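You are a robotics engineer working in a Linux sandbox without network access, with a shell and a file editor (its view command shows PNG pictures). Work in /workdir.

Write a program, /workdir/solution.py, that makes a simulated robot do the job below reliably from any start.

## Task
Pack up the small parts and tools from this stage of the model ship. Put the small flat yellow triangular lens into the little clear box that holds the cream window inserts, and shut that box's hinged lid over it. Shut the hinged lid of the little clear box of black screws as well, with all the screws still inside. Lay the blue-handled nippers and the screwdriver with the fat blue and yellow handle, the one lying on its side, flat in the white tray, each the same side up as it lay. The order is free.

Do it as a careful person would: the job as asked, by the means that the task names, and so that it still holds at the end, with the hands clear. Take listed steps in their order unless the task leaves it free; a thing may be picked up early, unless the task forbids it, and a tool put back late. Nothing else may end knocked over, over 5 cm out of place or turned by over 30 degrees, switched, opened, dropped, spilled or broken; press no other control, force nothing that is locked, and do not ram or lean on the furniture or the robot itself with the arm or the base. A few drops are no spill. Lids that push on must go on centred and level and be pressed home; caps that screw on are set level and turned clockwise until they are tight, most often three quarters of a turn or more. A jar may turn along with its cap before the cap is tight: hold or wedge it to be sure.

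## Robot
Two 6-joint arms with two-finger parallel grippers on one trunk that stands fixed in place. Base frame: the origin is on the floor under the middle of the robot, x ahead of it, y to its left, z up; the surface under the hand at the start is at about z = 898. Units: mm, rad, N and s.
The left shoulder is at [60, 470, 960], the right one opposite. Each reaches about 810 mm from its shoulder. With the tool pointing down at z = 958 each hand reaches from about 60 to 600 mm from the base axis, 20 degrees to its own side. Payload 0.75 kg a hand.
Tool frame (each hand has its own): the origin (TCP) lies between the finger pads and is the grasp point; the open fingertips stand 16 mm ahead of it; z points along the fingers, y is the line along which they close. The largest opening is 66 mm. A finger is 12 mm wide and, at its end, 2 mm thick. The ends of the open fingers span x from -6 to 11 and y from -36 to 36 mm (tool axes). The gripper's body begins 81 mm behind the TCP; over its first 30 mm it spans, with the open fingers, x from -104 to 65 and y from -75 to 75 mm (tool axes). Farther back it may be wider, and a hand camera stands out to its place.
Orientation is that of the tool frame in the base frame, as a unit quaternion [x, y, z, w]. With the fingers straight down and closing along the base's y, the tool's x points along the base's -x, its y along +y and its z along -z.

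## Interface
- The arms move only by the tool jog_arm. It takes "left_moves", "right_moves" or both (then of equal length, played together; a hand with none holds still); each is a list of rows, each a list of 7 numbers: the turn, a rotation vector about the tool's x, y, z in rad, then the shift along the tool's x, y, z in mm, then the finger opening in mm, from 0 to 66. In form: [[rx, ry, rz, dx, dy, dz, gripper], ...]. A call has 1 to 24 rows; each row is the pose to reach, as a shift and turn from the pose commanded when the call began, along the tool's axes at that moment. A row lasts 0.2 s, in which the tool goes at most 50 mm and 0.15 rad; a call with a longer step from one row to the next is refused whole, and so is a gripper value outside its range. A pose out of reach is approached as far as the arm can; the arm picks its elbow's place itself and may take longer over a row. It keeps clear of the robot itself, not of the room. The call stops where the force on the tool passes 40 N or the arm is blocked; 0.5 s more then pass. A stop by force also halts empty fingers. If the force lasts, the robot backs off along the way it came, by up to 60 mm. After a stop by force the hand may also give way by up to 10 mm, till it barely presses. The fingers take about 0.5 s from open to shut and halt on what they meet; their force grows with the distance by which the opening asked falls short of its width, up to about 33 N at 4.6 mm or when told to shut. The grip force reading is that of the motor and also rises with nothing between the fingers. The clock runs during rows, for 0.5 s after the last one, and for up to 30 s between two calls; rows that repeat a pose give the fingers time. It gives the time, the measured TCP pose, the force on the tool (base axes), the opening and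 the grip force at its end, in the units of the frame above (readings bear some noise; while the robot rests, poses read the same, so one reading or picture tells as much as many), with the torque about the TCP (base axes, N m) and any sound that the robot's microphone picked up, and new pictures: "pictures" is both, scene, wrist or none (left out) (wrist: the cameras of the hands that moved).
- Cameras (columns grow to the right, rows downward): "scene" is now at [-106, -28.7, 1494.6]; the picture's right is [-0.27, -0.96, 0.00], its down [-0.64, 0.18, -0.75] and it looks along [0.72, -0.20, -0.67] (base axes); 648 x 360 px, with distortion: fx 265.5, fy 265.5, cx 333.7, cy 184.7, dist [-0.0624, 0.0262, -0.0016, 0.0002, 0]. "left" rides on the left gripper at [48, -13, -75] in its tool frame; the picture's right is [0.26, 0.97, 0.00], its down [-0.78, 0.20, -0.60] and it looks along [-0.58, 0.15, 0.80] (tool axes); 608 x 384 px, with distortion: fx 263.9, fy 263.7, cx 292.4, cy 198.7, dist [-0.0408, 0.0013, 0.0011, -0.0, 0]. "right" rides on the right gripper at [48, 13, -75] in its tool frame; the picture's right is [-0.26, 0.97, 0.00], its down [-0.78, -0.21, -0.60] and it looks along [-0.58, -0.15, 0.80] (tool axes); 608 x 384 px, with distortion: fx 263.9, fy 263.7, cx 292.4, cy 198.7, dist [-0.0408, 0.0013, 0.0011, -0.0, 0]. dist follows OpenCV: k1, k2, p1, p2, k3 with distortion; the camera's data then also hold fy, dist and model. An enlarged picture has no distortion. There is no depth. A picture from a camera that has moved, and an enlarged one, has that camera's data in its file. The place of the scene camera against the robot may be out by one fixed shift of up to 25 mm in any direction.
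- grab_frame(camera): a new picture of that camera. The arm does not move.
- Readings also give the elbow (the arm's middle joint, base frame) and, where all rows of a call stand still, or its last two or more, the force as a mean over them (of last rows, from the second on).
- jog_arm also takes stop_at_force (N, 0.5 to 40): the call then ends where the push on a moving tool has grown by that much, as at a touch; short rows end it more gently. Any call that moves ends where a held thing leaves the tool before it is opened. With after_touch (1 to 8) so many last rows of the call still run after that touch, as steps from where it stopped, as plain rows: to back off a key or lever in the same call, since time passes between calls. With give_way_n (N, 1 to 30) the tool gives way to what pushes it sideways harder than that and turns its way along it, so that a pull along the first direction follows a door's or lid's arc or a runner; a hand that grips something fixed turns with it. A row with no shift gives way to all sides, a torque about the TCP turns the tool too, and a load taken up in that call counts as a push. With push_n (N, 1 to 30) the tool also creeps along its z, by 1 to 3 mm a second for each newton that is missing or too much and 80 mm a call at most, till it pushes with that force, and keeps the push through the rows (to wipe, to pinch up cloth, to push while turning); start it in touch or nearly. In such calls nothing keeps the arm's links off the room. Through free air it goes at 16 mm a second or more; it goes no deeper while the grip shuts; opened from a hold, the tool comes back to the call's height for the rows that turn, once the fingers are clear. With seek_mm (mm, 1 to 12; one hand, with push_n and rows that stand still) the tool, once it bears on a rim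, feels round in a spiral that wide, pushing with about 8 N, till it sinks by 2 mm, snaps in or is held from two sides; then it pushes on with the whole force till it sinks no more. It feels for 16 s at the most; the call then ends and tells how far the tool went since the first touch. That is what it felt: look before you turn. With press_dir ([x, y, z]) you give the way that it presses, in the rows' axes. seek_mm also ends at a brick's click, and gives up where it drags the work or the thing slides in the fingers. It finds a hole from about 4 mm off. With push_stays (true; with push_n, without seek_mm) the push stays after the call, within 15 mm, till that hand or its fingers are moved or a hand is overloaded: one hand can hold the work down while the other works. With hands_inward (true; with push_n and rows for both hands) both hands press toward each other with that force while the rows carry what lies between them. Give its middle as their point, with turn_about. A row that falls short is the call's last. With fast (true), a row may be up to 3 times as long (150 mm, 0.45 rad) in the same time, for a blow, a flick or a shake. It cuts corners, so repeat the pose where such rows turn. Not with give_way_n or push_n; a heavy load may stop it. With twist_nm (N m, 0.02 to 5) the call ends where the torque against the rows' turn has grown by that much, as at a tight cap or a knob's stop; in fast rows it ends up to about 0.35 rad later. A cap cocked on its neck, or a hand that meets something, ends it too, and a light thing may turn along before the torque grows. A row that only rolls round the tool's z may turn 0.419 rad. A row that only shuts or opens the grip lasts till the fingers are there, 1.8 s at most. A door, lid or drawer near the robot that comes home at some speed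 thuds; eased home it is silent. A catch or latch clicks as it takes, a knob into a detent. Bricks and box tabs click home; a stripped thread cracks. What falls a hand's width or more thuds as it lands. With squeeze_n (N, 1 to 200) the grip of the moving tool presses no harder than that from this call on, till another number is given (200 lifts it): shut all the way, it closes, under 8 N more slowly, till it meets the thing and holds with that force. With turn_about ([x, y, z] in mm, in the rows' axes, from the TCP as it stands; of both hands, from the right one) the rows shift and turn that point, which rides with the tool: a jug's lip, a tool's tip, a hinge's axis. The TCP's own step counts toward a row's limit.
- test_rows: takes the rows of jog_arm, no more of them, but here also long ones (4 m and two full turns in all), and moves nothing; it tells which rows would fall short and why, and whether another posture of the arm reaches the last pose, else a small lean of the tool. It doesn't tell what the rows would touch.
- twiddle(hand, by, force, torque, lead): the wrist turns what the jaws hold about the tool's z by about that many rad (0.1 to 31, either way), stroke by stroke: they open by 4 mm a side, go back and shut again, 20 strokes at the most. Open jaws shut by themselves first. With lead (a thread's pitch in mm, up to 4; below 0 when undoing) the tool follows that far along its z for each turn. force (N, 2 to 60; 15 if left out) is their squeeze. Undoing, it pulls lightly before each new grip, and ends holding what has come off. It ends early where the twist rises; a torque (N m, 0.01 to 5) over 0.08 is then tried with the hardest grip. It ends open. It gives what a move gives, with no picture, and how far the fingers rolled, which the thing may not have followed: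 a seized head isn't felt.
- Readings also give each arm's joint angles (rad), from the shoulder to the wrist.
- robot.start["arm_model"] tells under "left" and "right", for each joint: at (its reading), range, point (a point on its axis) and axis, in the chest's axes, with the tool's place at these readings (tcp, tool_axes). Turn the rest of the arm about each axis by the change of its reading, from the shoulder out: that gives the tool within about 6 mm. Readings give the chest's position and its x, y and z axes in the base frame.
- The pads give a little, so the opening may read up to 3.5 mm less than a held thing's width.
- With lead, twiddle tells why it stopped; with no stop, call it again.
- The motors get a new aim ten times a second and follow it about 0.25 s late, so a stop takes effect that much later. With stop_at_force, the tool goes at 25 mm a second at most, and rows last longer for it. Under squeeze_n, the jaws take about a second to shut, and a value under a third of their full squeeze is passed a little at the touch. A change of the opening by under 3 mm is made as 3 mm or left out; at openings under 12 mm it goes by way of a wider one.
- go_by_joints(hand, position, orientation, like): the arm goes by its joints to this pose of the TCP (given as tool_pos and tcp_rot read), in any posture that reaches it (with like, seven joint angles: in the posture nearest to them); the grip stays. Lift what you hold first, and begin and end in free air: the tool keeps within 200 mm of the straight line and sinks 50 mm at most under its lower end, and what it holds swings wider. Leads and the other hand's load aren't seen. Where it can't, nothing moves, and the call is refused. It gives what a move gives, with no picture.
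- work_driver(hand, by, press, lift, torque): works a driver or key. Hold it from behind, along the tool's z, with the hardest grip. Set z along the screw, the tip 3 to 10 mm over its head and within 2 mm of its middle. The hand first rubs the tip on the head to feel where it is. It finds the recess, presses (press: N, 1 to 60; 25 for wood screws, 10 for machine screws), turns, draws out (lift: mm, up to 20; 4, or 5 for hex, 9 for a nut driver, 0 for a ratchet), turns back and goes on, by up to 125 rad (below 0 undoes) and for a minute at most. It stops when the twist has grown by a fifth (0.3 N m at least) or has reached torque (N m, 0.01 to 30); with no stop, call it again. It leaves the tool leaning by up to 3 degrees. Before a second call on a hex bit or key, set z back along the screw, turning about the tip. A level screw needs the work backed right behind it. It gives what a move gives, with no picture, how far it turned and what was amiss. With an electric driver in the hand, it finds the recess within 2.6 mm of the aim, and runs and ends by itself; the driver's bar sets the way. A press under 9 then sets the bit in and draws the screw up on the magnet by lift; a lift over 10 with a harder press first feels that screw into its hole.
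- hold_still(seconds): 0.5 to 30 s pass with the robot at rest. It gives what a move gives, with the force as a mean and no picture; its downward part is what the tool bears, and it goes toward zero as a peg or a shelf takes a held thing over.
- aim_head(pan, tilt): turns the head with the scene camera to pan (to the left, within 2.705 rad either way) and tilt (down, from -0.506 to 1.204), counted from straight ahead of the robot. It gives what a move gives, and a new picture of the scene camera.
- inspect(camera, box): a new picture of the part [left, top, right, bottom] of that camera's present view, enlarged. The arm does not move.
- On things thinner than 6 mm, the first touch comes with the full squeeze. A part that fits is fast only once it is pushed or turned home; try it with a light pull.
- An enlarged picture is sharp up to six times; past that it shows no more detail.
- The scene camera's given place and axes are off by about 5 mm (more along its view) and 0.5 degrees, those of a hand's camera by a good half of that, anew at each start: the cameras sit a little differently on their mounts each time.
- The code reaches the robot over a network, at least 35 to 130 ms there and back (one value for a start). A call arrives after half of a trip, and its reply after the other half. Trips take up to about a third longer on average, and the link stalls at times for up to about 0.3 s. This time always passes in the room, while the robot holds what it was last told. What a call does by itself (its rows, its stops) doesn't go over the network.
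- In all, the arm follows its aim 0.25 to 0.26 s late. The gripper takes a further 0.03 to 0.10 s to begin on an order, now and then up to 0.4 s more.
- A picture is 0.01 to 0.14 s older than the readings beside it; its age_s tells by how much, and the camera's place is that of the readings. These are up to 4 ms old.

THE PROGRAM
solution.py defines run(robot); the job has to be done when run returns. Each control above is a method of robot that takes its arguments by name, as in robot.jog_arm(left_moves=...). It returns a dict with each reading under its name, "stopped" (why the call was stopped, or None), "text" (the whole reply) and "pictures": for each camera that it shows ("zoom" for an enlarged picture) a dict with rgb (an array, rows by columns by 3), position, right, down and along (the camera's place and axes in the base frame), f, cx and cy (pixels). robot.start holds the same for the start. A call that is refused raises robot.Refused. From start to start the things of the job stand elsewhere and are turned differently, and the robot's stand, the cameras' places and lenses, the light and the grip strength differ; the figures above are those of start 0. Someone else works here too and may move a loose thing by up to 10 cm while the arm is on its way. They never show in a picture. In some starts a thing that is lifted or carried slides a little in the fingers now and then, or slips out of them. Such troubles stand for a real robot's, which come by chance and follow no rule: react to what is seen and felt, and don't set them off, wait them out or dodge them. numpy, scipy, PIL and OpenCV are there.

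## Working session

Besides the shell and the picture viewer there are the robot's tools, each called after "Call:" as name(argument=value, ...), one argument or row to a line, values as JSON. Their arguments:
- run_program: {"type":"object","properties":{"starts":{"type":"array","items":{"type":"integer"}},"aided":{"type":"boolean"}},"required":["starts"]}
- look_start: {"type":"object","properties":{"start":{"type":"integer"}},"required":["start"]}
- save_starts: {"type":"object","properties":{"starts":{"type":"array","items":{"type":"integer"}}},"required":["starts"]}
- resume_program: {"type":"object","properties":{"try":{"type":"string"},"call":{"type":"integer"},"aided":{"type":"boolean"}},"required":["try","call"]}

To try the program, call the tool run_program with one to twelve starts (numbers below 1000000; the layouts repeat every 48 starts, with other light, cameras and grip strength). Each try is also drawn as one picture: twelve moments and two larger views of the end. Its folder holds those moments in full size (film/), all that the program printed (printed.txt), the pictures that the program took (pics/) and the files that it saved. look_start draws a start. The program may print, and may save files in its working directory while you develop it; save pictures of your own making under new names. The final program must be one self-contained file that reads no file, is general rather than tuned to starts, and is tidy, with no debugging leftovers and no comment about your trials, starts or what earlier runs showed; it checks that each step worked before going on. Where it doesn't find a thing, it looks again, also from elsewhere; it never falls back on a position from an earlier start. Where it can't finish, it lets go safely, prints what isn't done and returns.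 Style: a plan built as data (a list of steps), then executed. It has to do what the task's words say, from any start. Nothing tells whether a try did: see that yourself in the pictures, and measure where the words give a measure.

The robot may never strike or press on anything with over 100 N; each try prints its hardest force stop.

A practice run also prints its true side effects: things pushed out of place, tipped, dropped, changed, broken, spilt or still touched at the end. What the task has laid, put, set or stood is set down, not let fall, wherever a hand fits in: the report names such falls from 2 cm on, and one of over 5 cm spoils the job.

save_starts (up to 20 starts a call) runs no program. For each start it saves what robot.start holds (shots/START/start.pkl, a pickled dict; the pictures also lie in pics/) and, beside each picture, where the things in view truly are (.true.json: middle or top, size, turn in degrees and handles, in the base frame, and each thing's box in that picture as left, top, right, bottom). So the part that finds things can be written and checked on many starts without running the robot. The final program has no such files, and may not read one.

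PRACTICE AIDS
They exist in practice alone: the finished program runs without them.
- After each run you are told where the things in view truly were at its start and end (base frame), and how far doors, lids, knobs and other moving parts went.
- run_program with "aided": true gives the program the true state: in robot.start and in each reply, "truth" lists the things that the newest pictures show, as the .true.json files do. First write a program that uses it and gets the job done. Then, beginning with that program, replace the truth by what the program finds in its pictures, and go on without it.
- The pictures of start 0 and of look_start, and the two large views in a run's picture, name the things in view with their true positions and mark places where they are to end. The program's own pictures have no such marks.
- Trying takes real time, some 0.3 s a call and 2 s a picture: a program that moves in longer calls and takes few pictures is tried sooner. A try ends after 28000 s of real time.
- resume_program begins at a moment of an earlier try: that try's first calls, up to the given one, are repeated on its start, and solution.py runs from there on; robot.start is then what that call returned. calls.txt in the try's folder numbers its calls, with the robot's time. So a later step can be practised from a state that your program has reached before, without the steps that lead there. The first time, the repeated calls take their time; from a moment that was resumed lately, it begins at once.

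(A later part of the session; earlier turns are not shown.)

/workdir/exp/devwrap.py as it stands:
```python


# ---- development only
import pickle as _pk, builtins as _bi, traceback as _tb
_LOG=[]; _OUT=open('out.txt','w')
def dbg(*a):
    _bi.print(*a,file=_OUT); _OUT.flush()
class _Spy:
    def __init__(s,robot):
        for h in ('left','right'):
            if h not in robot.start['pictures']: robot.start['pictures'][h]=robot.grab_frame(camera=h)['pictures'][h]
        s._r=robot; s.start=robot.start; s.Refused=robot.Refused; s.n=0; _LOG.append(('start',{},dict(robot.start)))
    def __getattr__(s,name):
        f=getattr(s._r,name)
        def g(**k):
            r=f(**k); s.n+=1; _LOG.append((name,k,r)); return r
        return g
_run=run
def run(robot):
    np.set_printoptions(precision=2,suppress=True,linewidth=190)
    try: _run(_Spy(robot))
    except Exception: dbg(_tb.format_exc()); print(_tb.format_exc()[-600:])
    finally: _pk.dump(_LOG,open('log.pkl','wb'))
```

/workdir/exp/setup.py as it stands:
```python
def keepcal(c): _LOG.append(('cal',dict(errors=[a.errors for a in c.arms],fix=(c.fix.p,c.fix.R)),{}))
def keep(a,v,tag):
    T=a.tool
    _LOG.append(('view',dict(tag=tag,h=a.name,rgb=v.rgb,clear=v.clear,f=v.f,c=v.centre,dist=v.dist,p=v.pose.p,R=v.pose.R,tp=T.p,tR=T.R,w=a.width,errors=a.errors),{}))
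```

View /workdir/v/a.png

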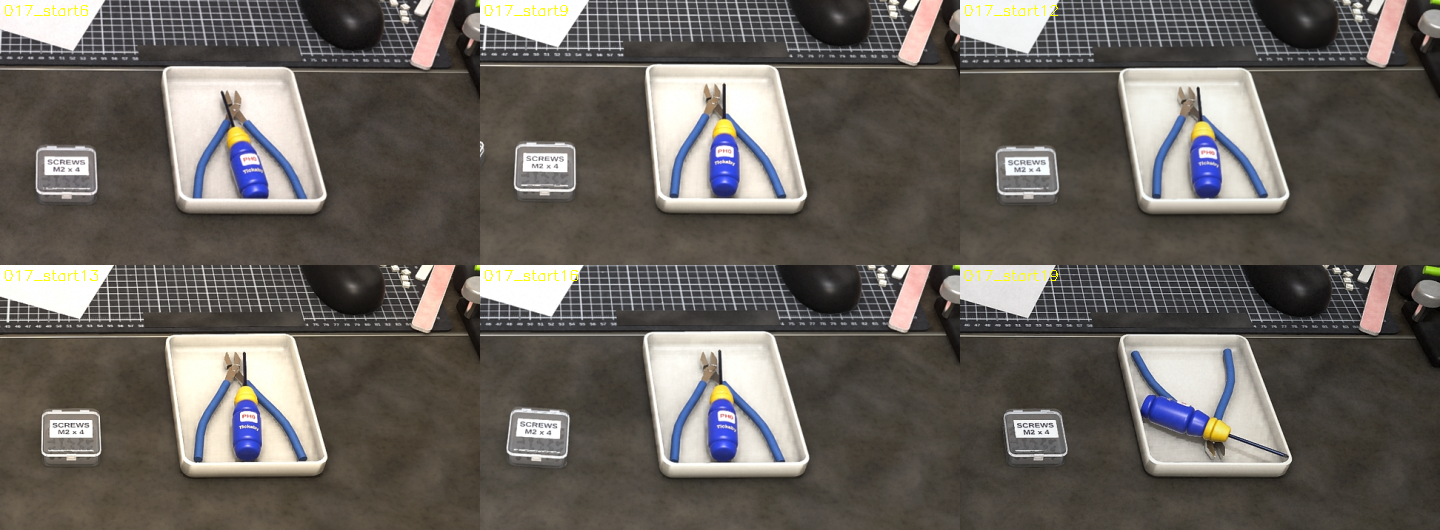

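```bash
cd /workdir && ls && wc -l src/*.py && cat build.sh
```

```text
build.sh
build_drop.sh
dev.py
ed.py
exp
last.sh
mont.py
pics
rep.py
runs
shots
solution.py
src
src_011
src_012
src_013
start0
summ.py
t1.py
t10.py
t11.py
t12.py
t13.py
t14.py
t15.py
t16.py
t17.py
t18.py
t19.py
t2.py
t20.py
t21.py
t22.py
t23.py
t24.py
t25.py
t26.py
t27.py
t3.py
t4.py
t5.py
t6.py
t7.py
t8.py
t9.py
v
  175 src/a_geom.py
  132 src/b_map.py
  226 src/c_arm.py
   51 src/d_cal.py
  123 src/e_shapes.py
  156 src/f_see.py
  211 src/g_things.py
  177 src/h_cell.py
   71 src/i_lids.py
  358 src/j_carry.py
   61 src/k_plan.py
 1741 total
cd /workdir; cat src/*.py exp/setup.py exp/spy2.py exp/spy3.py exp/devwrap.py > solution.py; python3 -c "import solution" && rm -f out.txt
```

```bash
cd /workdir && cat src/k_plan.py && cat src/j_carry.py
```

```text
# ---------------------------------------------------------------- the plan

Step = collections.namedtuple("Step", "name things do done ready attempts", defaults=[lambda: True, 8])


def plan(cell):
    lens, nippers, driver, tray = cell.lens, cell.nippers, cell.driver, cell.tray
    screws, inserts = cell.screw_box, cell.window_box
    return [
        Step("shut the box of screws", (screws,),
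             do=lambda: shut_lid(cell, screws), done=lambda: is_shut(screws), attempts=4),
        Step("put the lens in the box of inserts", (lens, inserts),
             do=lambda: put_lens(cell), done=lambda: in_box(cell)),
        Step("shut the box of inserts", (inserts,),
             do=lambda: shut_lid(cell, inserts), done=lambda: is_shut(inserts), ready=lambda: in_box(cell), attempts=4),
        Step("lay the nippers in the tray", (nippers, tray),
             do=lambda: put_nippers(cell), done=lambda: in_tray(cell, nippers)),
        Step("keep the screwdriver the same side up", (driver,),
             do=lambda: roll_driver(cell), done=lambda: driver.right_side_up),
        Step("lay the screwdriver in the tray", (driver, tray, nippers),
             do=lambda: put_driver(cell), done=lambda: driver_in_tray(cell), ready=lambda: in_tray(cell, nippers)),
    ]


def attempt(cell, name, action, times=1):
    """Runs the action, up to so many times; where it goes wrong, says so and frees the hand."""
    for _ in range(times):
        try:
            action()
            return True
        except (Trouble, cell.robot.Refused) as trouble:
            print(f"{name}: {trouble}")
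            with contextlib.suppress(Trouble, cell.robot.Refused):
                let_go(cell)
    return False


def carry_out(cell, steps):
    """Does the first step that is due and looks at the bench again, till none is left."""
    attempts = collections.Counter()
    while due := [step for step in steps if not step.done() and step.ready() and attempts[step] < step.attempts]:
        step = due[0]
        attempts[step] += 1
        if attempt(cell, step.name, lambda: cell.need(*step.things)):
            if step.done():
                continue
            attempt(cell, step.name, step.do)
        attempt(cell, "look at the bench", cell.survey, times=3)


def run(robot):
    cell = Cell(robot)
    steps = plan(cell)
    if attempt(cell, "get to know the bench", cell.calibrate, times=3):
        carry_out(cell, steps)
    attempt(cell, "take the hands away", cell.park, times=3)
    for step in steps:
        if not step.done():
            print("not done:", step.name)


# ---------------------------------------------------------------- moving a thing

CARRY = 32.0                                # things are carried low: so high is their underside
PLAY = 12.0                                 # the fingers open by so much more than a thing is wide
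IN_HAND = np.array([2, 0.3, 0.5, 0.02, 0.1, 0.02])      # how readily a thing shifts and turns between the pads
Pick = collections.namedtuple("Pick", "arm grasp flip lean roll")


def gripping(thing, pick):
    """The tool's pose for that pick. Leaning fingers reach lowest with one corner, which goes to a thin thing."""
    grasp = pick.grasp
    axes = tool_axes(grasp.closing + pick.flip, pick.lean, pick.roll * np.cos(pick.flip))
    corner = np.clip(pick.lean / 0.25, -1, 1) * 3.4 * (grasp.depth < 2)
    pose = Pose(grasp.point - axes @ (TIP + [corner, 0, 0]), axes)
    lowest = pose([finger_sections(grasp.width + PLAY, side)[0] for side in (1, -1)])[..., 2].min()
    depth = min(grasp.depth + abs(pick.roll) * grasp.width, grasp.point[2])
    return thing.pose @ pose.shifted(axes[:, 2] * (grasp.point[2] - depth - lowest) / axes[2, 2])


class Load:
    """A thing in a hand. hold is its pose in the tool's frame, as if level; seen is that pose with any droop."""

    def __init__(self, thing, pick, tool):
        self.thing, self.arm, self.grasp = thing, pick.arm, pick.grasp
        self.opening = self.grasp.width + PLAY - 3
        hold = tool.inv() @ thing.pose
        self.gripped = self.hold = self.seen = hold.shifted([0, -hold(self.grasp.point)[1], 0])

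    @property
    def held(self):
        return self.grasp.width - 5 < self.arm.width < self.grasp.width + 3

    @property
    def skin(self):
        return self.seen(self.thing.shape.skin)

    def lifted(self, pose):
        """The tool's pose, raised till the thing is at the height for carrying."""
        return pose.shifted(UP * (BENCH + CARRY - pose(self.skin)[:, 2].min()))

    def gap(self, pose, obstacles):
        """How near the hand or the thing comes to the obstacles."""
        return min(room(pose, self.opening, obstacles),
                   obstacles.query(pose(self.skin[::3]), distance_upper_bound=15)[0].min())

    def examine(self, cell):
        """Makes sure that it is still held, and sees how; gives the picture, in which it hides what is behind it."""
        view = cell.look(self.arm)
        if not self.held:
            raise Trouble(f"the {self.thing.name} slipped out of the fingers")
        shape, tool = self.thing.shape, self.arm.tool
        pivot = Pose(self.grasp.point, about("z", self.grasp.closing - np.pi / 2))
        slides = [Pose([x, 0, 0], about("y", droop)) for x, droop in ((0, 0), (6, 0), (-6, 0), (0, 0.2), (0, -0.2))]
        starts = [self.gripped @ pivot @ slide @ pivot.inv() for slide in slides] + [self.seen]
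        fits = [fit(shape, tool @ start, [view], IN_HAND, (4.0, 2.5, 1.5), pivot) for start in starts]
        scores = np.array([support(shape, pose, [view]) for pose in fits])
        scores[0] += 0.05
        if scores.max() > 0.6:
            self.seen = tool.inv() @ fits[scores.argmax()]
            axes = self.hold.R @ about("z", (self.hold.inv() @ self.seen).yaw)
            self.hold = Pose(self.seen(self.grasp.point) - axes @ self.grasp.point, axes)
        view.hide([(tool @ self.seen)(points) for _, points in shape.parts])
        self.score = scores.max()
        return view


def route(load, start, end, obstacles):
    """A level way between two poses, straight or round an open lid, that turns about the upright: (cost, poses)."""
    spin = np.arctan2(end.R[1, 1], end.R[0, 1]) - np.arctan2(start.R[1, 1], start.R[0, 1])
    side = np.cross(UP, end.p - start.p) / (np.linalg.norm((end.p - start.p)[:2]) + 1e-6)

    def way(spin, via):
        tilt = rotvec((about("z", spin) @ start.R).T @ end.R)
        line = along([start.p, *via, end.p], 20)
        steps = np.linspace(0, 1, max(len(line), int(abs(spin) / 0.25) + 2))
        places = np.array([np.interp(steps, np.linspace(0, 1, len(line)), axis) for axis in line.T]).T
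        return [Pose(p, about("z", t * spin) @ start.R @ turn(t * tilt)) for t, p in zip(steps, places)]

    def further(poses):
        strain = load.arm.strain(poses)
        return strain if strain == np.inf else strain + crowding(min(load.gap(pose, obstacles) for pose in poses[1:]))
    vias = [[]] + [[end.p + 75 * heading(a)] for a in np.arange(8) * np.pi / 4]
    vias += [[start.p + 90 * side * s, end.p + 90 * side * s] for s in (1, -1)]
    vias += [[start.p + UP * (OVER - CARRY), end.p + UP * (OVER - CARRY)]]
    options = [(abs(angle) + 8 * len(via) + 60 * any(p[2] > start.p[2] + 40 for p in via), way(angle, via))
               for angle in (wrap(spin), wrap(spin) - np.copysign(2 * np.pi, wrap(spin))) for via in vias]
    return cheapest(options, further)


def awkwardness(arm, pose):
    """The strain on the arm in going down to the pose."""
    return np.inf if arm.strain([pose]) == np.inf else arm.strain([hover(pose), pose, pose.shifted(CARRY * UP)])


def tightness(pose, opening, obstacles):
    """The cost of what is near the hand as it goes down to the pose."""
    return crowding(min(room(each, opening, obstacles) for each in (pose, hover(pose, 30), hover(pose, 60))))


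def plan_place(load, start, places, obstacles):
    """The best of the places for the load: (cost, (the tool's pose there, the way to it))."""
    ways = {}

    def further(pose):
        cost = tightness(pose, load.opening, obstacles)
        if cost < np.inf:
            trip, ways[pose] = route(load, load.lifted(start), load.lifted(pose), obstacles)
            return cost + trip
        return cost
    options = [(cost + awkwardness(load.arm, pose), pose) for cost, pose in places(load.hold)]
    cost, pose = cheapest(best_few(options, 25), further)
    return cost, (pose, ways.get(pose))


def picks_of(arm, thing):
    """All picks, with what they cost anywhere: best are upright fingers, the camera over the bulk of the thing."""
    for grasp, flip, lean, (cost, roll) in itertools.product(thing.grasps(), (0, np.pi), LEANS, thing.rolls()):
        pick = Pick(arm, grasp, flip, lean, roll)
        blind = gripping(thing, pick).inv()(thing.skin.mean(0))[0] < -5
        yield cost + thing.LEAN_COST * np.degrees(abs(lean)) + 6 * blind, pick


def plan_pick(cell, thing, places):
    """The pick from which one of the places is reached best: (cost, pick)."""
    obstacles = cell.obstacles(thing)

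    def at_thing(pick):
        pose = gripping(thing, pick)
        cost = awkwardness(pick.arm, pose)
        return cost if cost == np.inf else cost + tightness(pose, pick.grasp.width + PLAY, obstacles)

    def onward(pick):
        pose = gripping(thing, pick)
        return plan_place(Load(thing, pick, pose), pose, places, obstacles)[0]
    options = [best_few([(cost + at_thing(pick), pick) for cost, pick in picks_of(arm, thing)], 16) for arm in cell.arms]
    return cheapest(sum(options, []), onward)


def take(cell, thing, pick):
    """Looks twice on the way down, then grips the thing and lifts it."""
    arm, pose = pick.arm, gripping(thing, pick)
    cell.bring(arm, hover(pose))
    for height in (thing.skin[:, 2].max() - BENCH + 14, None):
        cell.glance(arm, thing)
        picks = [pick._replace(grasp=grasp, flip=flip) for grasp in thing.grasps() for flip in (0, np.pi)]
        pick = min(picks, key=lambda each: np.linalg.norm(pose.to(gripping(thing, each)) * MM))
        pose = gripping(thing, pick)
        if not thing.grippable or room(pose, pick.grasp.width + PLAY, cell.obstacles(thing)) < 1.5:
            raise Awkward(f"the fingers can't get hold of the {thing.name}")
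        if height:
            arm.opening = pick.grasp.width + PLAY
            arm.go([hover(pose, height + 12), hover(pose, height)], speed=80, within=1.5)
    lowest = pose([finger_sections(arm.opening, side)[0] for side in (1, -1)])[..., 2].min()
    if lowest > BENCH + cell.floor(pose(TIP)) + 2.5:
        arm.go([pose], speed=40, within=1.2)
    else:
        arm.go([hover(pose, pose(TIP)[2] - BENCH + 5)], speed=40, within=0.8)
        arm.set_down(pose)
    arm.grip(0.0, squeeze_n=thing.SQUEEZE)
    arm.send([arm.command] * 4)
    load = Load(thing, pick, arm.tool)
    if not load.held:
        raise Trouble(f"the fingers missed the {thing.name}")
    cell.load = load
    arm.go([arm.tool.shifted(5 * UP), load.lifted(pose)], speed=50)


def deliver(cell, places, *holders):
    """Carries the load to the best of the places, looks at what is to hold it, and sets it down."""
    load = cell.load
    arm, thing = load.arm, load.thing

    def corrected(pose):
        view = load.examine(cell)
        for holder in holders:
            cell.glance(arm, holder, view=view)
        return min((each for _, each in places(load.hold)), key=lambda each: np.linalg.norm(pose.to(each) * MM))
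    load.examine(cell)
    _, (pose, way) = plan_place(load, arm.tool, places, cell.obstacles(thing))
    if not pose:
        raise Trouble(f"there is no way to the place for the {thing.name}")
    arm.go(way, speed=100, within=4)
    pose = corrected(pose)
    arm.go([load.lifted(pose), pose.shifted(12 * UP)], speed=50, within=2)
    pose = corrected(pose)
    arm.go([pose.shifted(5 * UP)], speed=40, within=1.2)
    arm.set_down(pose, bear=False)
    release(cell)


def release(cell):
    load, cell.load = cell.load, None
    arm, thing = load.arm, load.thing
    arm.grip(load.opening)
    thing.pose = thing.laid(arm.tool @ load.hold, cell.floor)
    arm.follow([arm.tool.shifted(6 * UP), hover(arm.tool.shifted(6 * UP), 45)], speed=50)


def free_places(cell, thing):
    """Poses for the thing on the bare bench, clear of the other things: (cost, pose)."""
    skin, others = thing.shape.skin[::9], cKDTree(cell.obstacles(thing).data[:, :2])
    near, far = cell.strip
    for x, y, yaw in itertools.product(np.arange(near, far, 30), range(-180, 181, 30), CLOSINGS[::2]):
        target = lying(x, y, yaw) @ Pose(-skin.mean(0) * [1, 1, 0])
        points = target(skin)[:, :2]
        gap = others.query(points, distance_upper_bound=35)[0].min()
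        if near < points[:, 0].min() and points[:, 0].max() < far and gap > 15:
            yield max(35 - gap, 0), target


def by_target(targets):
    return lambda hold: [(cost, target @ hold.inv()) for cost, target in targets]


def halfway(cell, thing, places):
    """Places on the bench, each at the cost of taking the thing on from there to one of the given places."""
    onward, obstacles = [], cell.obstacles(thing)
    for arm in cell.arms:
        for cost, pick in best_few(picks_of(arm, thing), 60):
            hold = gripping(thing, pick).inv() @ thing.pose
            ends = best_few([(extra + awkwardness(arm, pose), pose) for extra, pose in best_few(places(hold), 150)], 25)
            cost += cheapest(ends, lambda pose: tightness(pose, pick.grasp.width + PLAY, obstacles))[0]
            onward.append((cost, (arm, hold)))
    targets = [(cost + cheapest(onward, lambda way: awkwardness(way[0], target @ way[1].inv()))[0], target)
               for cost, target in free_places(cell, thing)]
    return by_target(best_few(targets, 400))


def let_go(cell):
    """Ends a step that went wrong: sets down what is held, on the free bench if it can, and frees the fingers."""
    load, arm = cell.load, cell.working
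    if load and load.held:
        try:
            arm.follow([load.lifted(arm.tool)], speed=50)
            spare = [(cost + np.linalg.norm(arm.tool.p - pose.p) / 5, pose) for cost, pose in free_places(cell, load.thing)]
            deliver(cell, by_target([(0.0, load.thing.pose)] + best_few(spare, 100)))
        except Trouble:
            lowest = arm.tool(load.skin)[:, 2].min() - BENCH
            arm.follow([arm.tool.shifted(-UP * lowest * load.held)], speed=25, stop_at_force=15)
            if cell.load:
                release(cell)
    elif arm and 0 < arm.width < 50:
        arm.grip(arm.width + 8)
    cell.load = None


def shove(cell, thing, distance=32.0):
    """Pushes the thing into the open with the shut fingertips; a lens on its edge falls over."""
    obstacles, skin = cell.obstacles(thing), thing.skin
    middle = at_height(skin.mean(0), cell.floor(skin.mean(0)))
    options = []
    for bearing in CLOSINGS:
        way = heading(bearing)
        gaps = [obstacles.query(skin + t * distance * way)[0].min() for t in (0, 0.25, 0.5, 0.75, 1)]
        behind = ((middle - skin) @ way)[np.abs(np.cross(way, skin - middle)[:, 2]) < 8].max(initial=0)
        if min(gaps) < min(gaps[0], 3) - 0.5 or not cell.strip[0] + 20 < middle[0] + distance * way[0] < cell.strip[1]:
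            continue
        for arm, quarter, lean in itertools.product(cell.arms, range(4), (0, 0.3, 0.6)):
            axes = tool_axes(bearing + quarter * np.pi / 2, lean)
            stroke = [tips_at(middle + t * way + 5 * lean * UP, axes) for t in np.linspace(-14, distance, 4) - behind]
            cost = max(35 - gaps[-1], 0) + 40 * lean + 10 * (quarter % 2) + 5 * (arm is not cell.working)
            options.append((cost + arm.strain([hover(stroke[0])] + stroke), (arm, stroke)))
    _, choice = cheapest(options, lambda choice: max(tightness(pose, 0, obstacles) for pose in choice[1]))
    if not choice:
        raise Trouble(f"no hand gets at the {thing.name}")
    arm, stroke = choice
    cell.bring(arm, hover(stroke[0]))
    cell.look(arm)
    arm.grip(0.0)
    arm.go([stroke[0].shifted(5 * UP)], speed=60, within=1.5)
    ground = arm.set_down(stroke[0])
    arm.follow([stroke[-1].shifted((ground - 1) * UP)], speed=25)
    arm.follow([arm.tool.shifted(10 * UP)], speed=50)


def put(cell, thing, places, *holders):
    """Takes the thing to one of the places or, where that is too awkward, to a place from which it is easier."""
    cost, pick = plan_pick(cell, thing, places)
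    if cost > 110:
        between = halfway(cell, thing, places)
        in_two, first = plan_pick(cell, thing, between)
        if in_two + 40 < cost:
            pick, places, holders = first, between, ()
    try:
        if not pick:
            raise Awkward(f"no hand can take the {thing.name} from where it lies")
        take(cell, thing, pick)
    except Awkward as trouble:
        print(trouble)
        shove(cell, thing)
    else:
        deliver(cell, places, *holders)


# ---------------------------------------------------------------- where the things go

def put_lens(cell):
    box = cell.window_box

    def places(hold):
        for lean, closing, front in itertools.product(LEANS[::2], CLOSINGS, (2, 7)):
            pose = tips_at(box.pose([0, -front, 0]), tool_axes(closing, lean))
            lowest = pose(np.vstack([hold(cell.lens.shape.skin), [[-1, 0, 16], [8.7, 0, 16]]]))[:, 2].min()
            tilt = np.degrees(np.arccos(np.clip((pose @ hold).R[2, 2], -1, 1)))
            yield tilt + 0.3 * np.degrees(abs(lean)) + front, pose.shifted(UP * (BENCH + INSERTS + 1.5 - lowest))
    put(cell, cell.lens, places, box)


def in_box(cell):
    lens, box = cell.lens, cell.window_box
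    if box.clicked or {lens, box} & set(cell.missing):
        return box.clicked                  # the lid is shut only over the lens
    return np.abs(box.pose.inv()(lens.pose.p)[:2]).max() < box.case.half - 3


def put_nippers(cell):
    def places(hold):
        for yaw in (0, np.pi):
            yield 0.0, cell.tray.pose @ Pose(TRAY_FLOOR * UP, about("z", yaw)) @ Pose([-43, 0, 0]) @ hold.inv()
    put(cell, cell.nippers, places, cell.tray)


def roll_driver(cell):
    """If it has rolled, it is set down on the free bench with the hand rolled the other way."""
    driver = cell.driver
    spots = best_few([(cost + np.linalg.norm(driver.pose.to(pose) * MM) / 10, pose)
                      for cost, pose in free_places(cell, driver)], 150)

    def places(hold):
        roll = np.arctan2(hold.R[2, 1], -hold.R[2, 2])
        back = driver.AXIS @ Pose(R=turn([-2 * roll, 0, 0])) @ driver.AXIS.inv()
        return [(cost, spot @ back @ hold.inv()) for cost, spot in spots]
    put(cell, driver, places)


def put_driver(cell):
    """It goes between the handles of the nippers, with its shaft over their jaws."""
    def places(hold):
        for slant in (0.11, -0.11):
            yield 0.0, cell.nippers.pose @ Pose([76, 0, 0], about("z", np.pi + slant)) @ Pose([28, 0, 0]) @ hold.inv()
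    put(cell, cell.driver, places, cell.tray, cell.nippers)


def in_tray(cell, thing):
    if {thing, cell.tray} & set(cell.missing):
        return False
    skin = cell.tray.pose.inv()(thing.skin)
    return thing.level and np.all(np.abs(skin[:, :2]) < (80, 60)) and skin[:, 2].min() < TRAY_FLOOR + 5


def driver_in_tray(cell):
    """It has to lie on the floor of the tray, not on the nippers."""
    if not in_tray(cell, cell.driver):
        return False
    handle = cell.driver.pose(along([(-60, 0, 0), (0, 0, 0)], 3))
    return cKDTree(cell.nippers.skin[:, :2]).query(handle[:, :2])[0].min() > 6
```

```bash
cd /workdir && cat src/g_things.py src/h_cell.py
```

```text
# ---------------------------------------------------------------- the things of the job

Grasp = collections.namedtuple("Grasp", "point closing width depth")    # depth: of the fingertips under the point


class Thing:
    SURE = 0.55                             # the least support at which it counts as found
    SQUEEZE, LEAN_COST = 200, 1.0
    RESTS_ON = ()                           # the heights, other than the bench's, at which it may lie

    def __init__(self, name, shape):
        self.name, self.shape, self.pose, self.area = name, shape, None, AREA
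        self.grippable = True               # it lies so that fingers can take it

    def readings(self, guess, views):
        """Ways to lay the thing on the views near the guess: (support, the thing's attributes)."""
        pose = fit(self.shape, guess, views)
        return [(support(self.shape, pose, views), {"pose": pose})]

    def glances(self, guess, views):
        """The same for views from a hand, which show only a part of a thing that is known."""
        return self.readings(guess, views)

    def find(self, views, floor, near=None, glance=False):
        """Seeks it so near its last place, or everywhere; floor tells how high the ground is at a point."""
        area = self.area if near is None else (self.pose.p[:2] - near, self.pose.p[:2] + near)
        guesses = [self.laid(guess, floor) for guess in candidates(self.shape, views, *area, 8 if near is None else 3)]
        readings = []
        for guess in guesses if near is None else [self.pose] + guesses:
            showing = [view for view in views if view.sees(guess(self.shape.skin)).mean() > 0.1]
            readings += (self.glances if glance else self.readings)(guess, showing) if showing else []
        self.score, state = max(readings, key=lambda reading: reading[0], default=(0.0, None))
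        if self.score > self.SURE:
            vars(self).update(state)
        return self.score > self.SURE

    def laid(self, pose, floor):
        """The pose, level and on whatever is under its middle."""
        height = floor(pose(self.shape.skin.mean(0)))
        return lying(*pose.p[:2], pose.yaw).shifted(UP * height * (height in self.RESTS_ON))

    def rolls(self):
        """By how much the hand may roll about the thing to take it, and at what cost."""
        return [(0.0, 0.0)]

    @property
    def skin(self):
        return self.pose(self.shape.skin)

    @property
    def level(self):
        return self.pose.R[2, 2] > 0.99


class Tray(Thing):
    def glances(self, guess, views):
        """A hand over it sees little but its long sides, so this only checks that it has stayed."""
        pose = fit(self.shape, self.pose, views, np.array([0.2, 3, 0, 0, 0, 0.02]), (3.5, 2.0))
        return [(support(self.shape, pose, views), {"pose": pose})]


class Lens(Thing):
    SQUEEZE, LEAN_COST, RESTS_ON = 15, 2.0, (TRAY_FLOOR, INSERTS, SHUT_LID)

    def readings(self, guess, views):
        """Its sides are so alike that each way round is tried, and either face up.
        A lone yellow patch that fits none of them is the lens on its edge, or leaning."""
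        alone = 1 - 3 * share(views, "blue", guess(loop(18, 18, 12, 1)))
        patch = share(views, "yellow", guess(plate(12, 12, 1, 1)), broad=1)
        readings = [(0.6 * alone * (0.05 < patch < 0.5), {"pose": guess, "grippable": False})]
        for face, third in itertools.product((1, -1), range(3)):
            shape = lens_shape(face)
            pose = fit(shape, guess @ Pose(R=about("z", third * 2 * np.pi / 3)), views)
            readings.append((support(shape, pose, views) * alone, {"pose": pose, "shape": shape, "grippable": True}))
        return readings

    def grasps(self):
        """One finger on a corner, the other square across from it on a side."""
        corners = self.shape.parts[0][1][:3]
        for k in range(3):
            corner, a, b = np.roll(corners, k, axis=0)
            across = a + (b - a) * ((corner - a) @ (b - a)) / ((b - a) @ (b - a)) - corner
            yield Grasp(corner + across / 2 + UP, np.arctan2(across[1], across[0]), np.linalg.norm(across), 1.0)


class Tool(Thing):
    RESTS_ON = (TRAY_FLOOR,)

    def readings(self, guess, views):
        """If it doesn't fit lying level, it may be propped on something. One camera hardly tells how far
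        away it is, so it is slid along the line of sight till it stands on the ground."""
        readings = super().readings(guess, views)
        shape, middle = self.shape, Pose(self.shape.skin.mean(0))
        sight = views[0].pose.p - guess(middle.p)
        for height in (0, 9, 18) if 0.15 < readings[0][0] < 0.8 else ():
            pose = fit(shape, guess.shifted(sight * height / sight[2]), views, PROPPED, (10, 7, 5, 3.5, 2), middle)
            lowest = pose(shape.skin)[:, 2].min() - BENCH - TRAY_FLOOR / 2
            pose = fit(shape, pose.shifted(sight * max(-lowest, 0) / sight[2]), views, PROPPED, (2.5, 1.5), middle)
            readings.append((support(shape, pose, views) - 0.12 - 0.004 * max(lowest, 0), {"pose": pose}))
        return readings


class Nippers(Tool):
    def grasps(self):
        """By one handle: gripped across both, they are a wedge and shoot out of the fingers."""
        for side, (x, y) in itertools.product((1, -1), [(38.0, 20.0)] + [(54.0, 29.0)] * (not self.level)):
            yield Grasp(np.array([x, y * side, 4.3]), np.pi / 2 + 0.51 * side, 7.0, 4.3)

    def rolls(self):
        return [(0.0, 0.0), (25.0, 0.17), (25.0, -0.17)]


class Driver(Tool):
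    AXIS = Pose(12.2 * UP)
    rolled = 0.0                            # how far it has turned about its axis since the start
    label = None                            # where round the handle its white label was at the start

    def find(self, views, floor, near=None, glance=False):
        first, found = self.pose is None, super().find(views, floor, near, glance)
        if found and (first or self.label is not None):
            showing = [view for view in views if view.sees(self.skin).mean() > 0.3] or views
            angle, seen = self.label_angle(showing, self.rolled + (self.label or 0.0))
            if not first:
                self.rolled = wrap(angle - self.label)
            elif seen:
                self.label = angle
        return found

    def label_angle(self, views, last):
        """The angle at which the label fits best, or else is hidden, and whether it is in sight there."""
        angles, pale = np.radians(np.arange(-180, 180, 3)), 0.0
        normals = np.c_[0 * angles, -np.sin(angles), np.cos(angles)]
        stations = np.outer([-49, -19, -35, -34, -26.5, -25.5], [1, 0, 0])      # two beside the label, the rest on it
        rings = (self.pose @ self.AXIS)(12.2 * normals + stations[:, None])
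        for view in views:
            sight = view.pose.p - rings[2]
            facing = (sight * (normals @ self.pose.R.T)).sum(1) > 0.4 * np.linalg.norm(sight, axis=1)
            blue = view.sample(view.layers["blue"], rings) > LEVELS["blue"]
            pale = pale + (0.6 - blue[2:].mean(0)) * blue[:2].all(0) * facing * view.sees(rings).all(0) / len(views)
        fits = ndimage.uniform_filter1d(pale, 25, mode="wrap")
        fits = np.where(fits > 0.1, fits, np.minimum(fits, 0))
        best = np.argmax(fits - 0.005 * np.abs(wrap(angles - last)))
        return angles[best], fits[best] > 0.1

    def grasps(self):
        yield Grasp(np.array([-28.0, 0, 12.2]), np.pi / 2, 24.4, 9.0)

    def rolls(self):
        """Taken with the hand rolled one way and set down with it rolled the other way, it turns by twice that."""
        half = np.clip(self.rolled / 2, -0.45, 0.45)
        return [(0.0, 0.0)] if self.right_side_up else [(0.0, half), (30.0, half / 2), (70.0, 0.0)]

    @property
    def right_side_up(self):
        return abs(self.rolled) < 0.3


class Box(Thing):
    def __init__(self, name, case, mark):
        super().__init__(name, case.shape())
        self.case, self.mark, self.angle, self.clicked = case, mark, None, False

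    def ways(self, pose):
        """The four ways round that its square rim allows, the nearest to the last one first."""
        ways = [pose @ Pose(R=about("z", k * np.pi / 2)) for k in range(4)]
        return sorted(ways, key=lambda way: abs((self.pose or pose).to(way)[5]))

    def as_shut(self, pose, views):
        """The rims of box and lid then run side by side, so the fit starts from several places."""
        shut = self.case.shape(0.0)
        fits = [fit(shut, self.ways(pose)[0].shifted([x, y, 0]), views, searches=(2.5, 1.5))
                for x, y in itertools.product((-2.5, 0, 2.5), repeat=2)]
        return max(((support(shut, each, views), each) for each in fits), key=lambda pair: pair[0])

    def readings(self, guess, views):
        pose = fit(self.shape, guess, views)
        rim = support(self.shape, pose, views)
        if rim < 0.4:
            return []
        lids = [(support(self.case.lid_shape(angle), way, views), angle, way)
                for way in self.ways(pose) for angle in np.radians(np.arange(15, 180, 3))]
        lid, angle, way = max(lids, key=lambda each: each[0])
        shut, shut_pose = self.as_shut(pose, views)
        found = [(shut - 0.05, 0.0, shut_pose)] + ([] if self.clicked else [(min(rim, lid + 0.15), angle, way)])
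        return [(score * min(1.0, 0.3 + self.mark(self.case, way, angle, views)), {"pose": way, "angle": angle})
                for score, angle, way in found]

    def glances(self, guess, views):
        """The free edge of an open lid may cross the rim in the picture, so that part is left out."""
        if self.angle > 1:
            views = [view.posed(view.pose) for view in views]
            for view in views:
                view.hide([(self.pose @ self.case.lid(self.angle))(self.case.free_edge)])
        pose = self.ways(fit(self.shape, guess, views))[0]
        score, pose = self.as_shut(pose, views) if self.angle == 0 else (support(self.shape, pose, views), pose)
        return [(score - min(0.01 * np.linalg.norm(pose.p - self.pose.p), 0.15), {"pose": pose})]

    @property
    def skin(self):
        return self.pose(self.case.shape(self.angle).skin)


def has_inserts(case, pose, angle, views):
    light = share(views, "light", pose(plate(21, 21, 6, 2)))
    return light / 0.1 if light < 0.6 else 0.0


def has_label(case, pose, angle, views):
    return share(views, "light", (pose @ case.lid(angle))(plate(17, 9, 4, 2) - [0, case.half + 2, 0])) / 0.3


# ---------------------------------------------------------------- the robot at its bench

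OVER = 85.0                                 # fingertips so high pass over everything
LEANS = np.radians(np.arange(-30, 41, 5))
CLOSINGS = np.arange(24) * np.pi / 12


def hover(pose, height=OVER):
    """The pose, drawn back along the fingers till their tips are so high."""
    return pose.shifted(pose.R[:, 2] * (BENCH + height - pose(TIP)[2]) / pose.R[2, 2])


def tips_at(point, axes):
    return Pose(point - axes @ TIP, axes)


def room(pose, opening, obstacles):
    """The least gap (mm, up to 15) between the hand and the obstacles, or the bench for all but the fingers."""
    skin = hand_skin(round(opening))
    points = pose(skin)
    over_bench = points[skin[:, 2] < -20, 2].min() - BENCH - 3
    return min(obstacles.query(points, distance_upper_bound=15)[0].min(), over_bench, 15)


def crowding(gap):
    """What it costs to pass so near."""
    return np.inf if gap < 2.2 else 0.5 * max(10 - gap, 0) ** 2


def best_few(options, count):
    return sorted((option for option in options if option[0] < np.inf), key=lambda option: option[0])[:count]


def cheapest(options, further):
    """The best of the options (cost, choice), once the further cost of a choice, which is slow to get, is added."""
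    best = (np.inf, None)
    for cost, choice in best_few(options, None):
        if cost >= best[0]:
            break
        total = cost + further(choice)
        if total < best[0]:
            best = (total, choice)
    return best


class Cell:
    """The arms, the map of the bench and what is known of the things on it."""

    def __init__(self, robot):
        self.robot = robot
        self.arms = [Arm(robot, "left"), Arm(robot, "right")]
        self.lens = Lens("yellow lens", lens_shape())
        self.window_box = Box("box of window inserts", Case(26.5, 15, 4.7), has_inserts)
        self.screw_box = Box("box of screws", Case(24.5, 16, 0.7), has_label)
        self.nippers = Nippers("nippers", nippers_shape())
        self.driver = Driver("screwdriver", driver_shape())
        self.tray = Tray("tray", tray_shape())
        self.things = [self.tray, self.window_box, self.screw_box, self.lens, self.nippers, self.driver]
        self.missing = list(self.things)
        self.working = None                 # the one arm that is out of its parking place
        self.load = None                    # what it holds

    def calibrate(self):
        for arm in self.arms:
            arm.jump(parked(arm))
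        self.fix = Pose()
        self.whole = View(self.robot.aim_head(pan=0.0, tilt=0.85)["pictures"]["scene"])
        tiles = self.tiles()
        self.bench, sightings = BenchMap(tiles), []
        for arm in self.arms:
            arm.jump(Pose([330, 300 * arm.side, 1080], tool_axes(np.pi / 2)))
            sightings.append(sight_bench(arm, self.bench))
            arm.go([parked(arm)], speed=200)
        self.fix = calibrate(self.arms, sightings, tiles[0].pose) @ tiles[0].pose.inv()
        bare = self.fix(np.vstack([points for _, _, points in sum(sightings, [])]))
        self.strip = np.percentile(bare[:, 0], (0.5, 97))       # between these x the bench top is there, and bare
        self.whole, *tiles = (view.posed(self.fix @ view.pose) for view in [self.whole] + tiles)
        self.bench = BenchMap(tiles)
        self.lens.area = (AREA[0], (self.strip[1] + 65, AREA[1][1]))     # the clutter behind has much yellow in it
        self.missing = [thing for thing in self.things if not thing.find(tiles, self.floor)]

    # -- looking

    def look(self, arm):
        """A picture from the hand, which also keeps the arm's model true."""
        view = arm.view()
        found = self.bench.locate(view, (3, 0.01))
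        if found:
            arm.learn(found[0], found[3])
        return view.posed(arm.camera_at(arm.q))

    def zoom(self, point):
        """An enlarged picture of the scene camera about the point."""
        middle, size = self.whole.project(point), self.whole.size * self.whole.f[0] / 1250
        box = np.clip(np.r_[middle - size / 2, middle + size / 2], 0, np.tile(self.whole.size, 2))
        view = View(self.robot.inspect(camera="scene", box=[int(b) for b in box])["pictures"]["zoom"])
        return view.posed(self.fix @ view.pose)

    def tiles(self):
        return [self.zoom(at_height(xy, 0)) for xy in TILES]

    def floor(self, point):
        """How high the ground is at this point: in the tray, on the inserts, on the shut screws or on the bench."""
        for holder, inside, height in ((self.tray, (77, 57), TRAY_FLOOR), (self.window_box, (25, 25), INSERTS),
                                       (self.screw_box, (23, 23), SHUT_LID)):
            if holder.pose and np.all(np.abs(holder.pose.inv()(point)[:2]) < inside):
                return height
        return 0.0

    def survey(self):
        """With the arms out of the way, finds each thing anew: where it was, or else anywhere."""
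        self.park()
        views, tiles, self.missing = [], [], []
        for thing in self.things:
            if thing.pose and not any(view.sees(thing.skin).all() for view in views):
                views.append(self.zoom(thing.skin.mean(0)))
            if not (thing.pose and thing.find(views, self.floor, near=25) and thing.score > 0.7):
                tiles = tiles or self.tiles()
                if not thing.find(tiles, self.floor):
                    self.missing.append(thing)

    def need(self, *things):
        """Seeks what the scene camera doesn't show with the hands' cameras: where it was, then all over the bench."""
        for thing in things:
            places = [thing.pose.p[:2]] if thing.pose else []
            places += [(x, y) for y in (300, 150, 0, -150, -300) for x in (320, 470)]
            for place in places:
                if thing in self.missing and self.peer(place) and thing.find([self.look(self.working)], self.floor):
                    self.missing.remove(thing)
            if thing in self.missing:
                raise Trouble(f"can't find the {thing.name}")

    def peer(self, place):
        """Brings a hand over the place, if one reaches there."""
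        options = [(arm.strain([pose]) + 20 * lean + 5 * (arm is not self.working), (arm, pose))
                   for arm, lean, closing in itertools.product(self.arms, (0, 0.3, 0.6), CLOSINGS[::2])
                   for pose in [tips_at(at_height(place, 115), tool_axes(closing, lean))]]
        for _, choice in best_few(options, 1):
            self.bring(*choice)
            return True
        return False

    def glance(self, arm, thing, near=20, view=None):
        """Brings a thing's pose up to date from the hand; it must be there, if enough of its place is in sight."""
        view = view or self.look(arm)
        in_sight = view.sees(thing.pose(np.vstack(list(outline(thing.shape, thing.pose, view).values()))[:, :3]))
        if in_sight.sum() > 20 and in_sight.mean() > 0.3:
            if not thing.find([view], self.floor, near, glance=True) and in_sight.mean() > 0.5:
                raise Trouble(f"the {thing.name} isn't where it was")

    def obstacles(self, *but):
        skins = [thing.skin for thing in self.things if thing.pose and thing not in but]
        return cKDTree(np.vstack(skins + [np.zeros((1, 3))]))

    # -- moving

    def rise(self, arm):
        """Draws the hand back along its fingers till it is over everything."""
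        if arm.tool(TIP)[2] < BENCH + OVER - 8:
            arm.follow([hover(arm.tool)], speed=80)

    def park(self):
        if self.working:
            self.rise(self.working)
            self.working.go([parked(self.working)], speed=200)
            self.working = None

    def bring(self, arm, pose):
        """Takes this hand, empty and open, to a pose over the things."""
        if self.working is not arm:
            self.park()
        self.working = arm
        self.rise(arm)
        arm.opening = 66.0
        arm.go([pose], speed=200, within=3)
```

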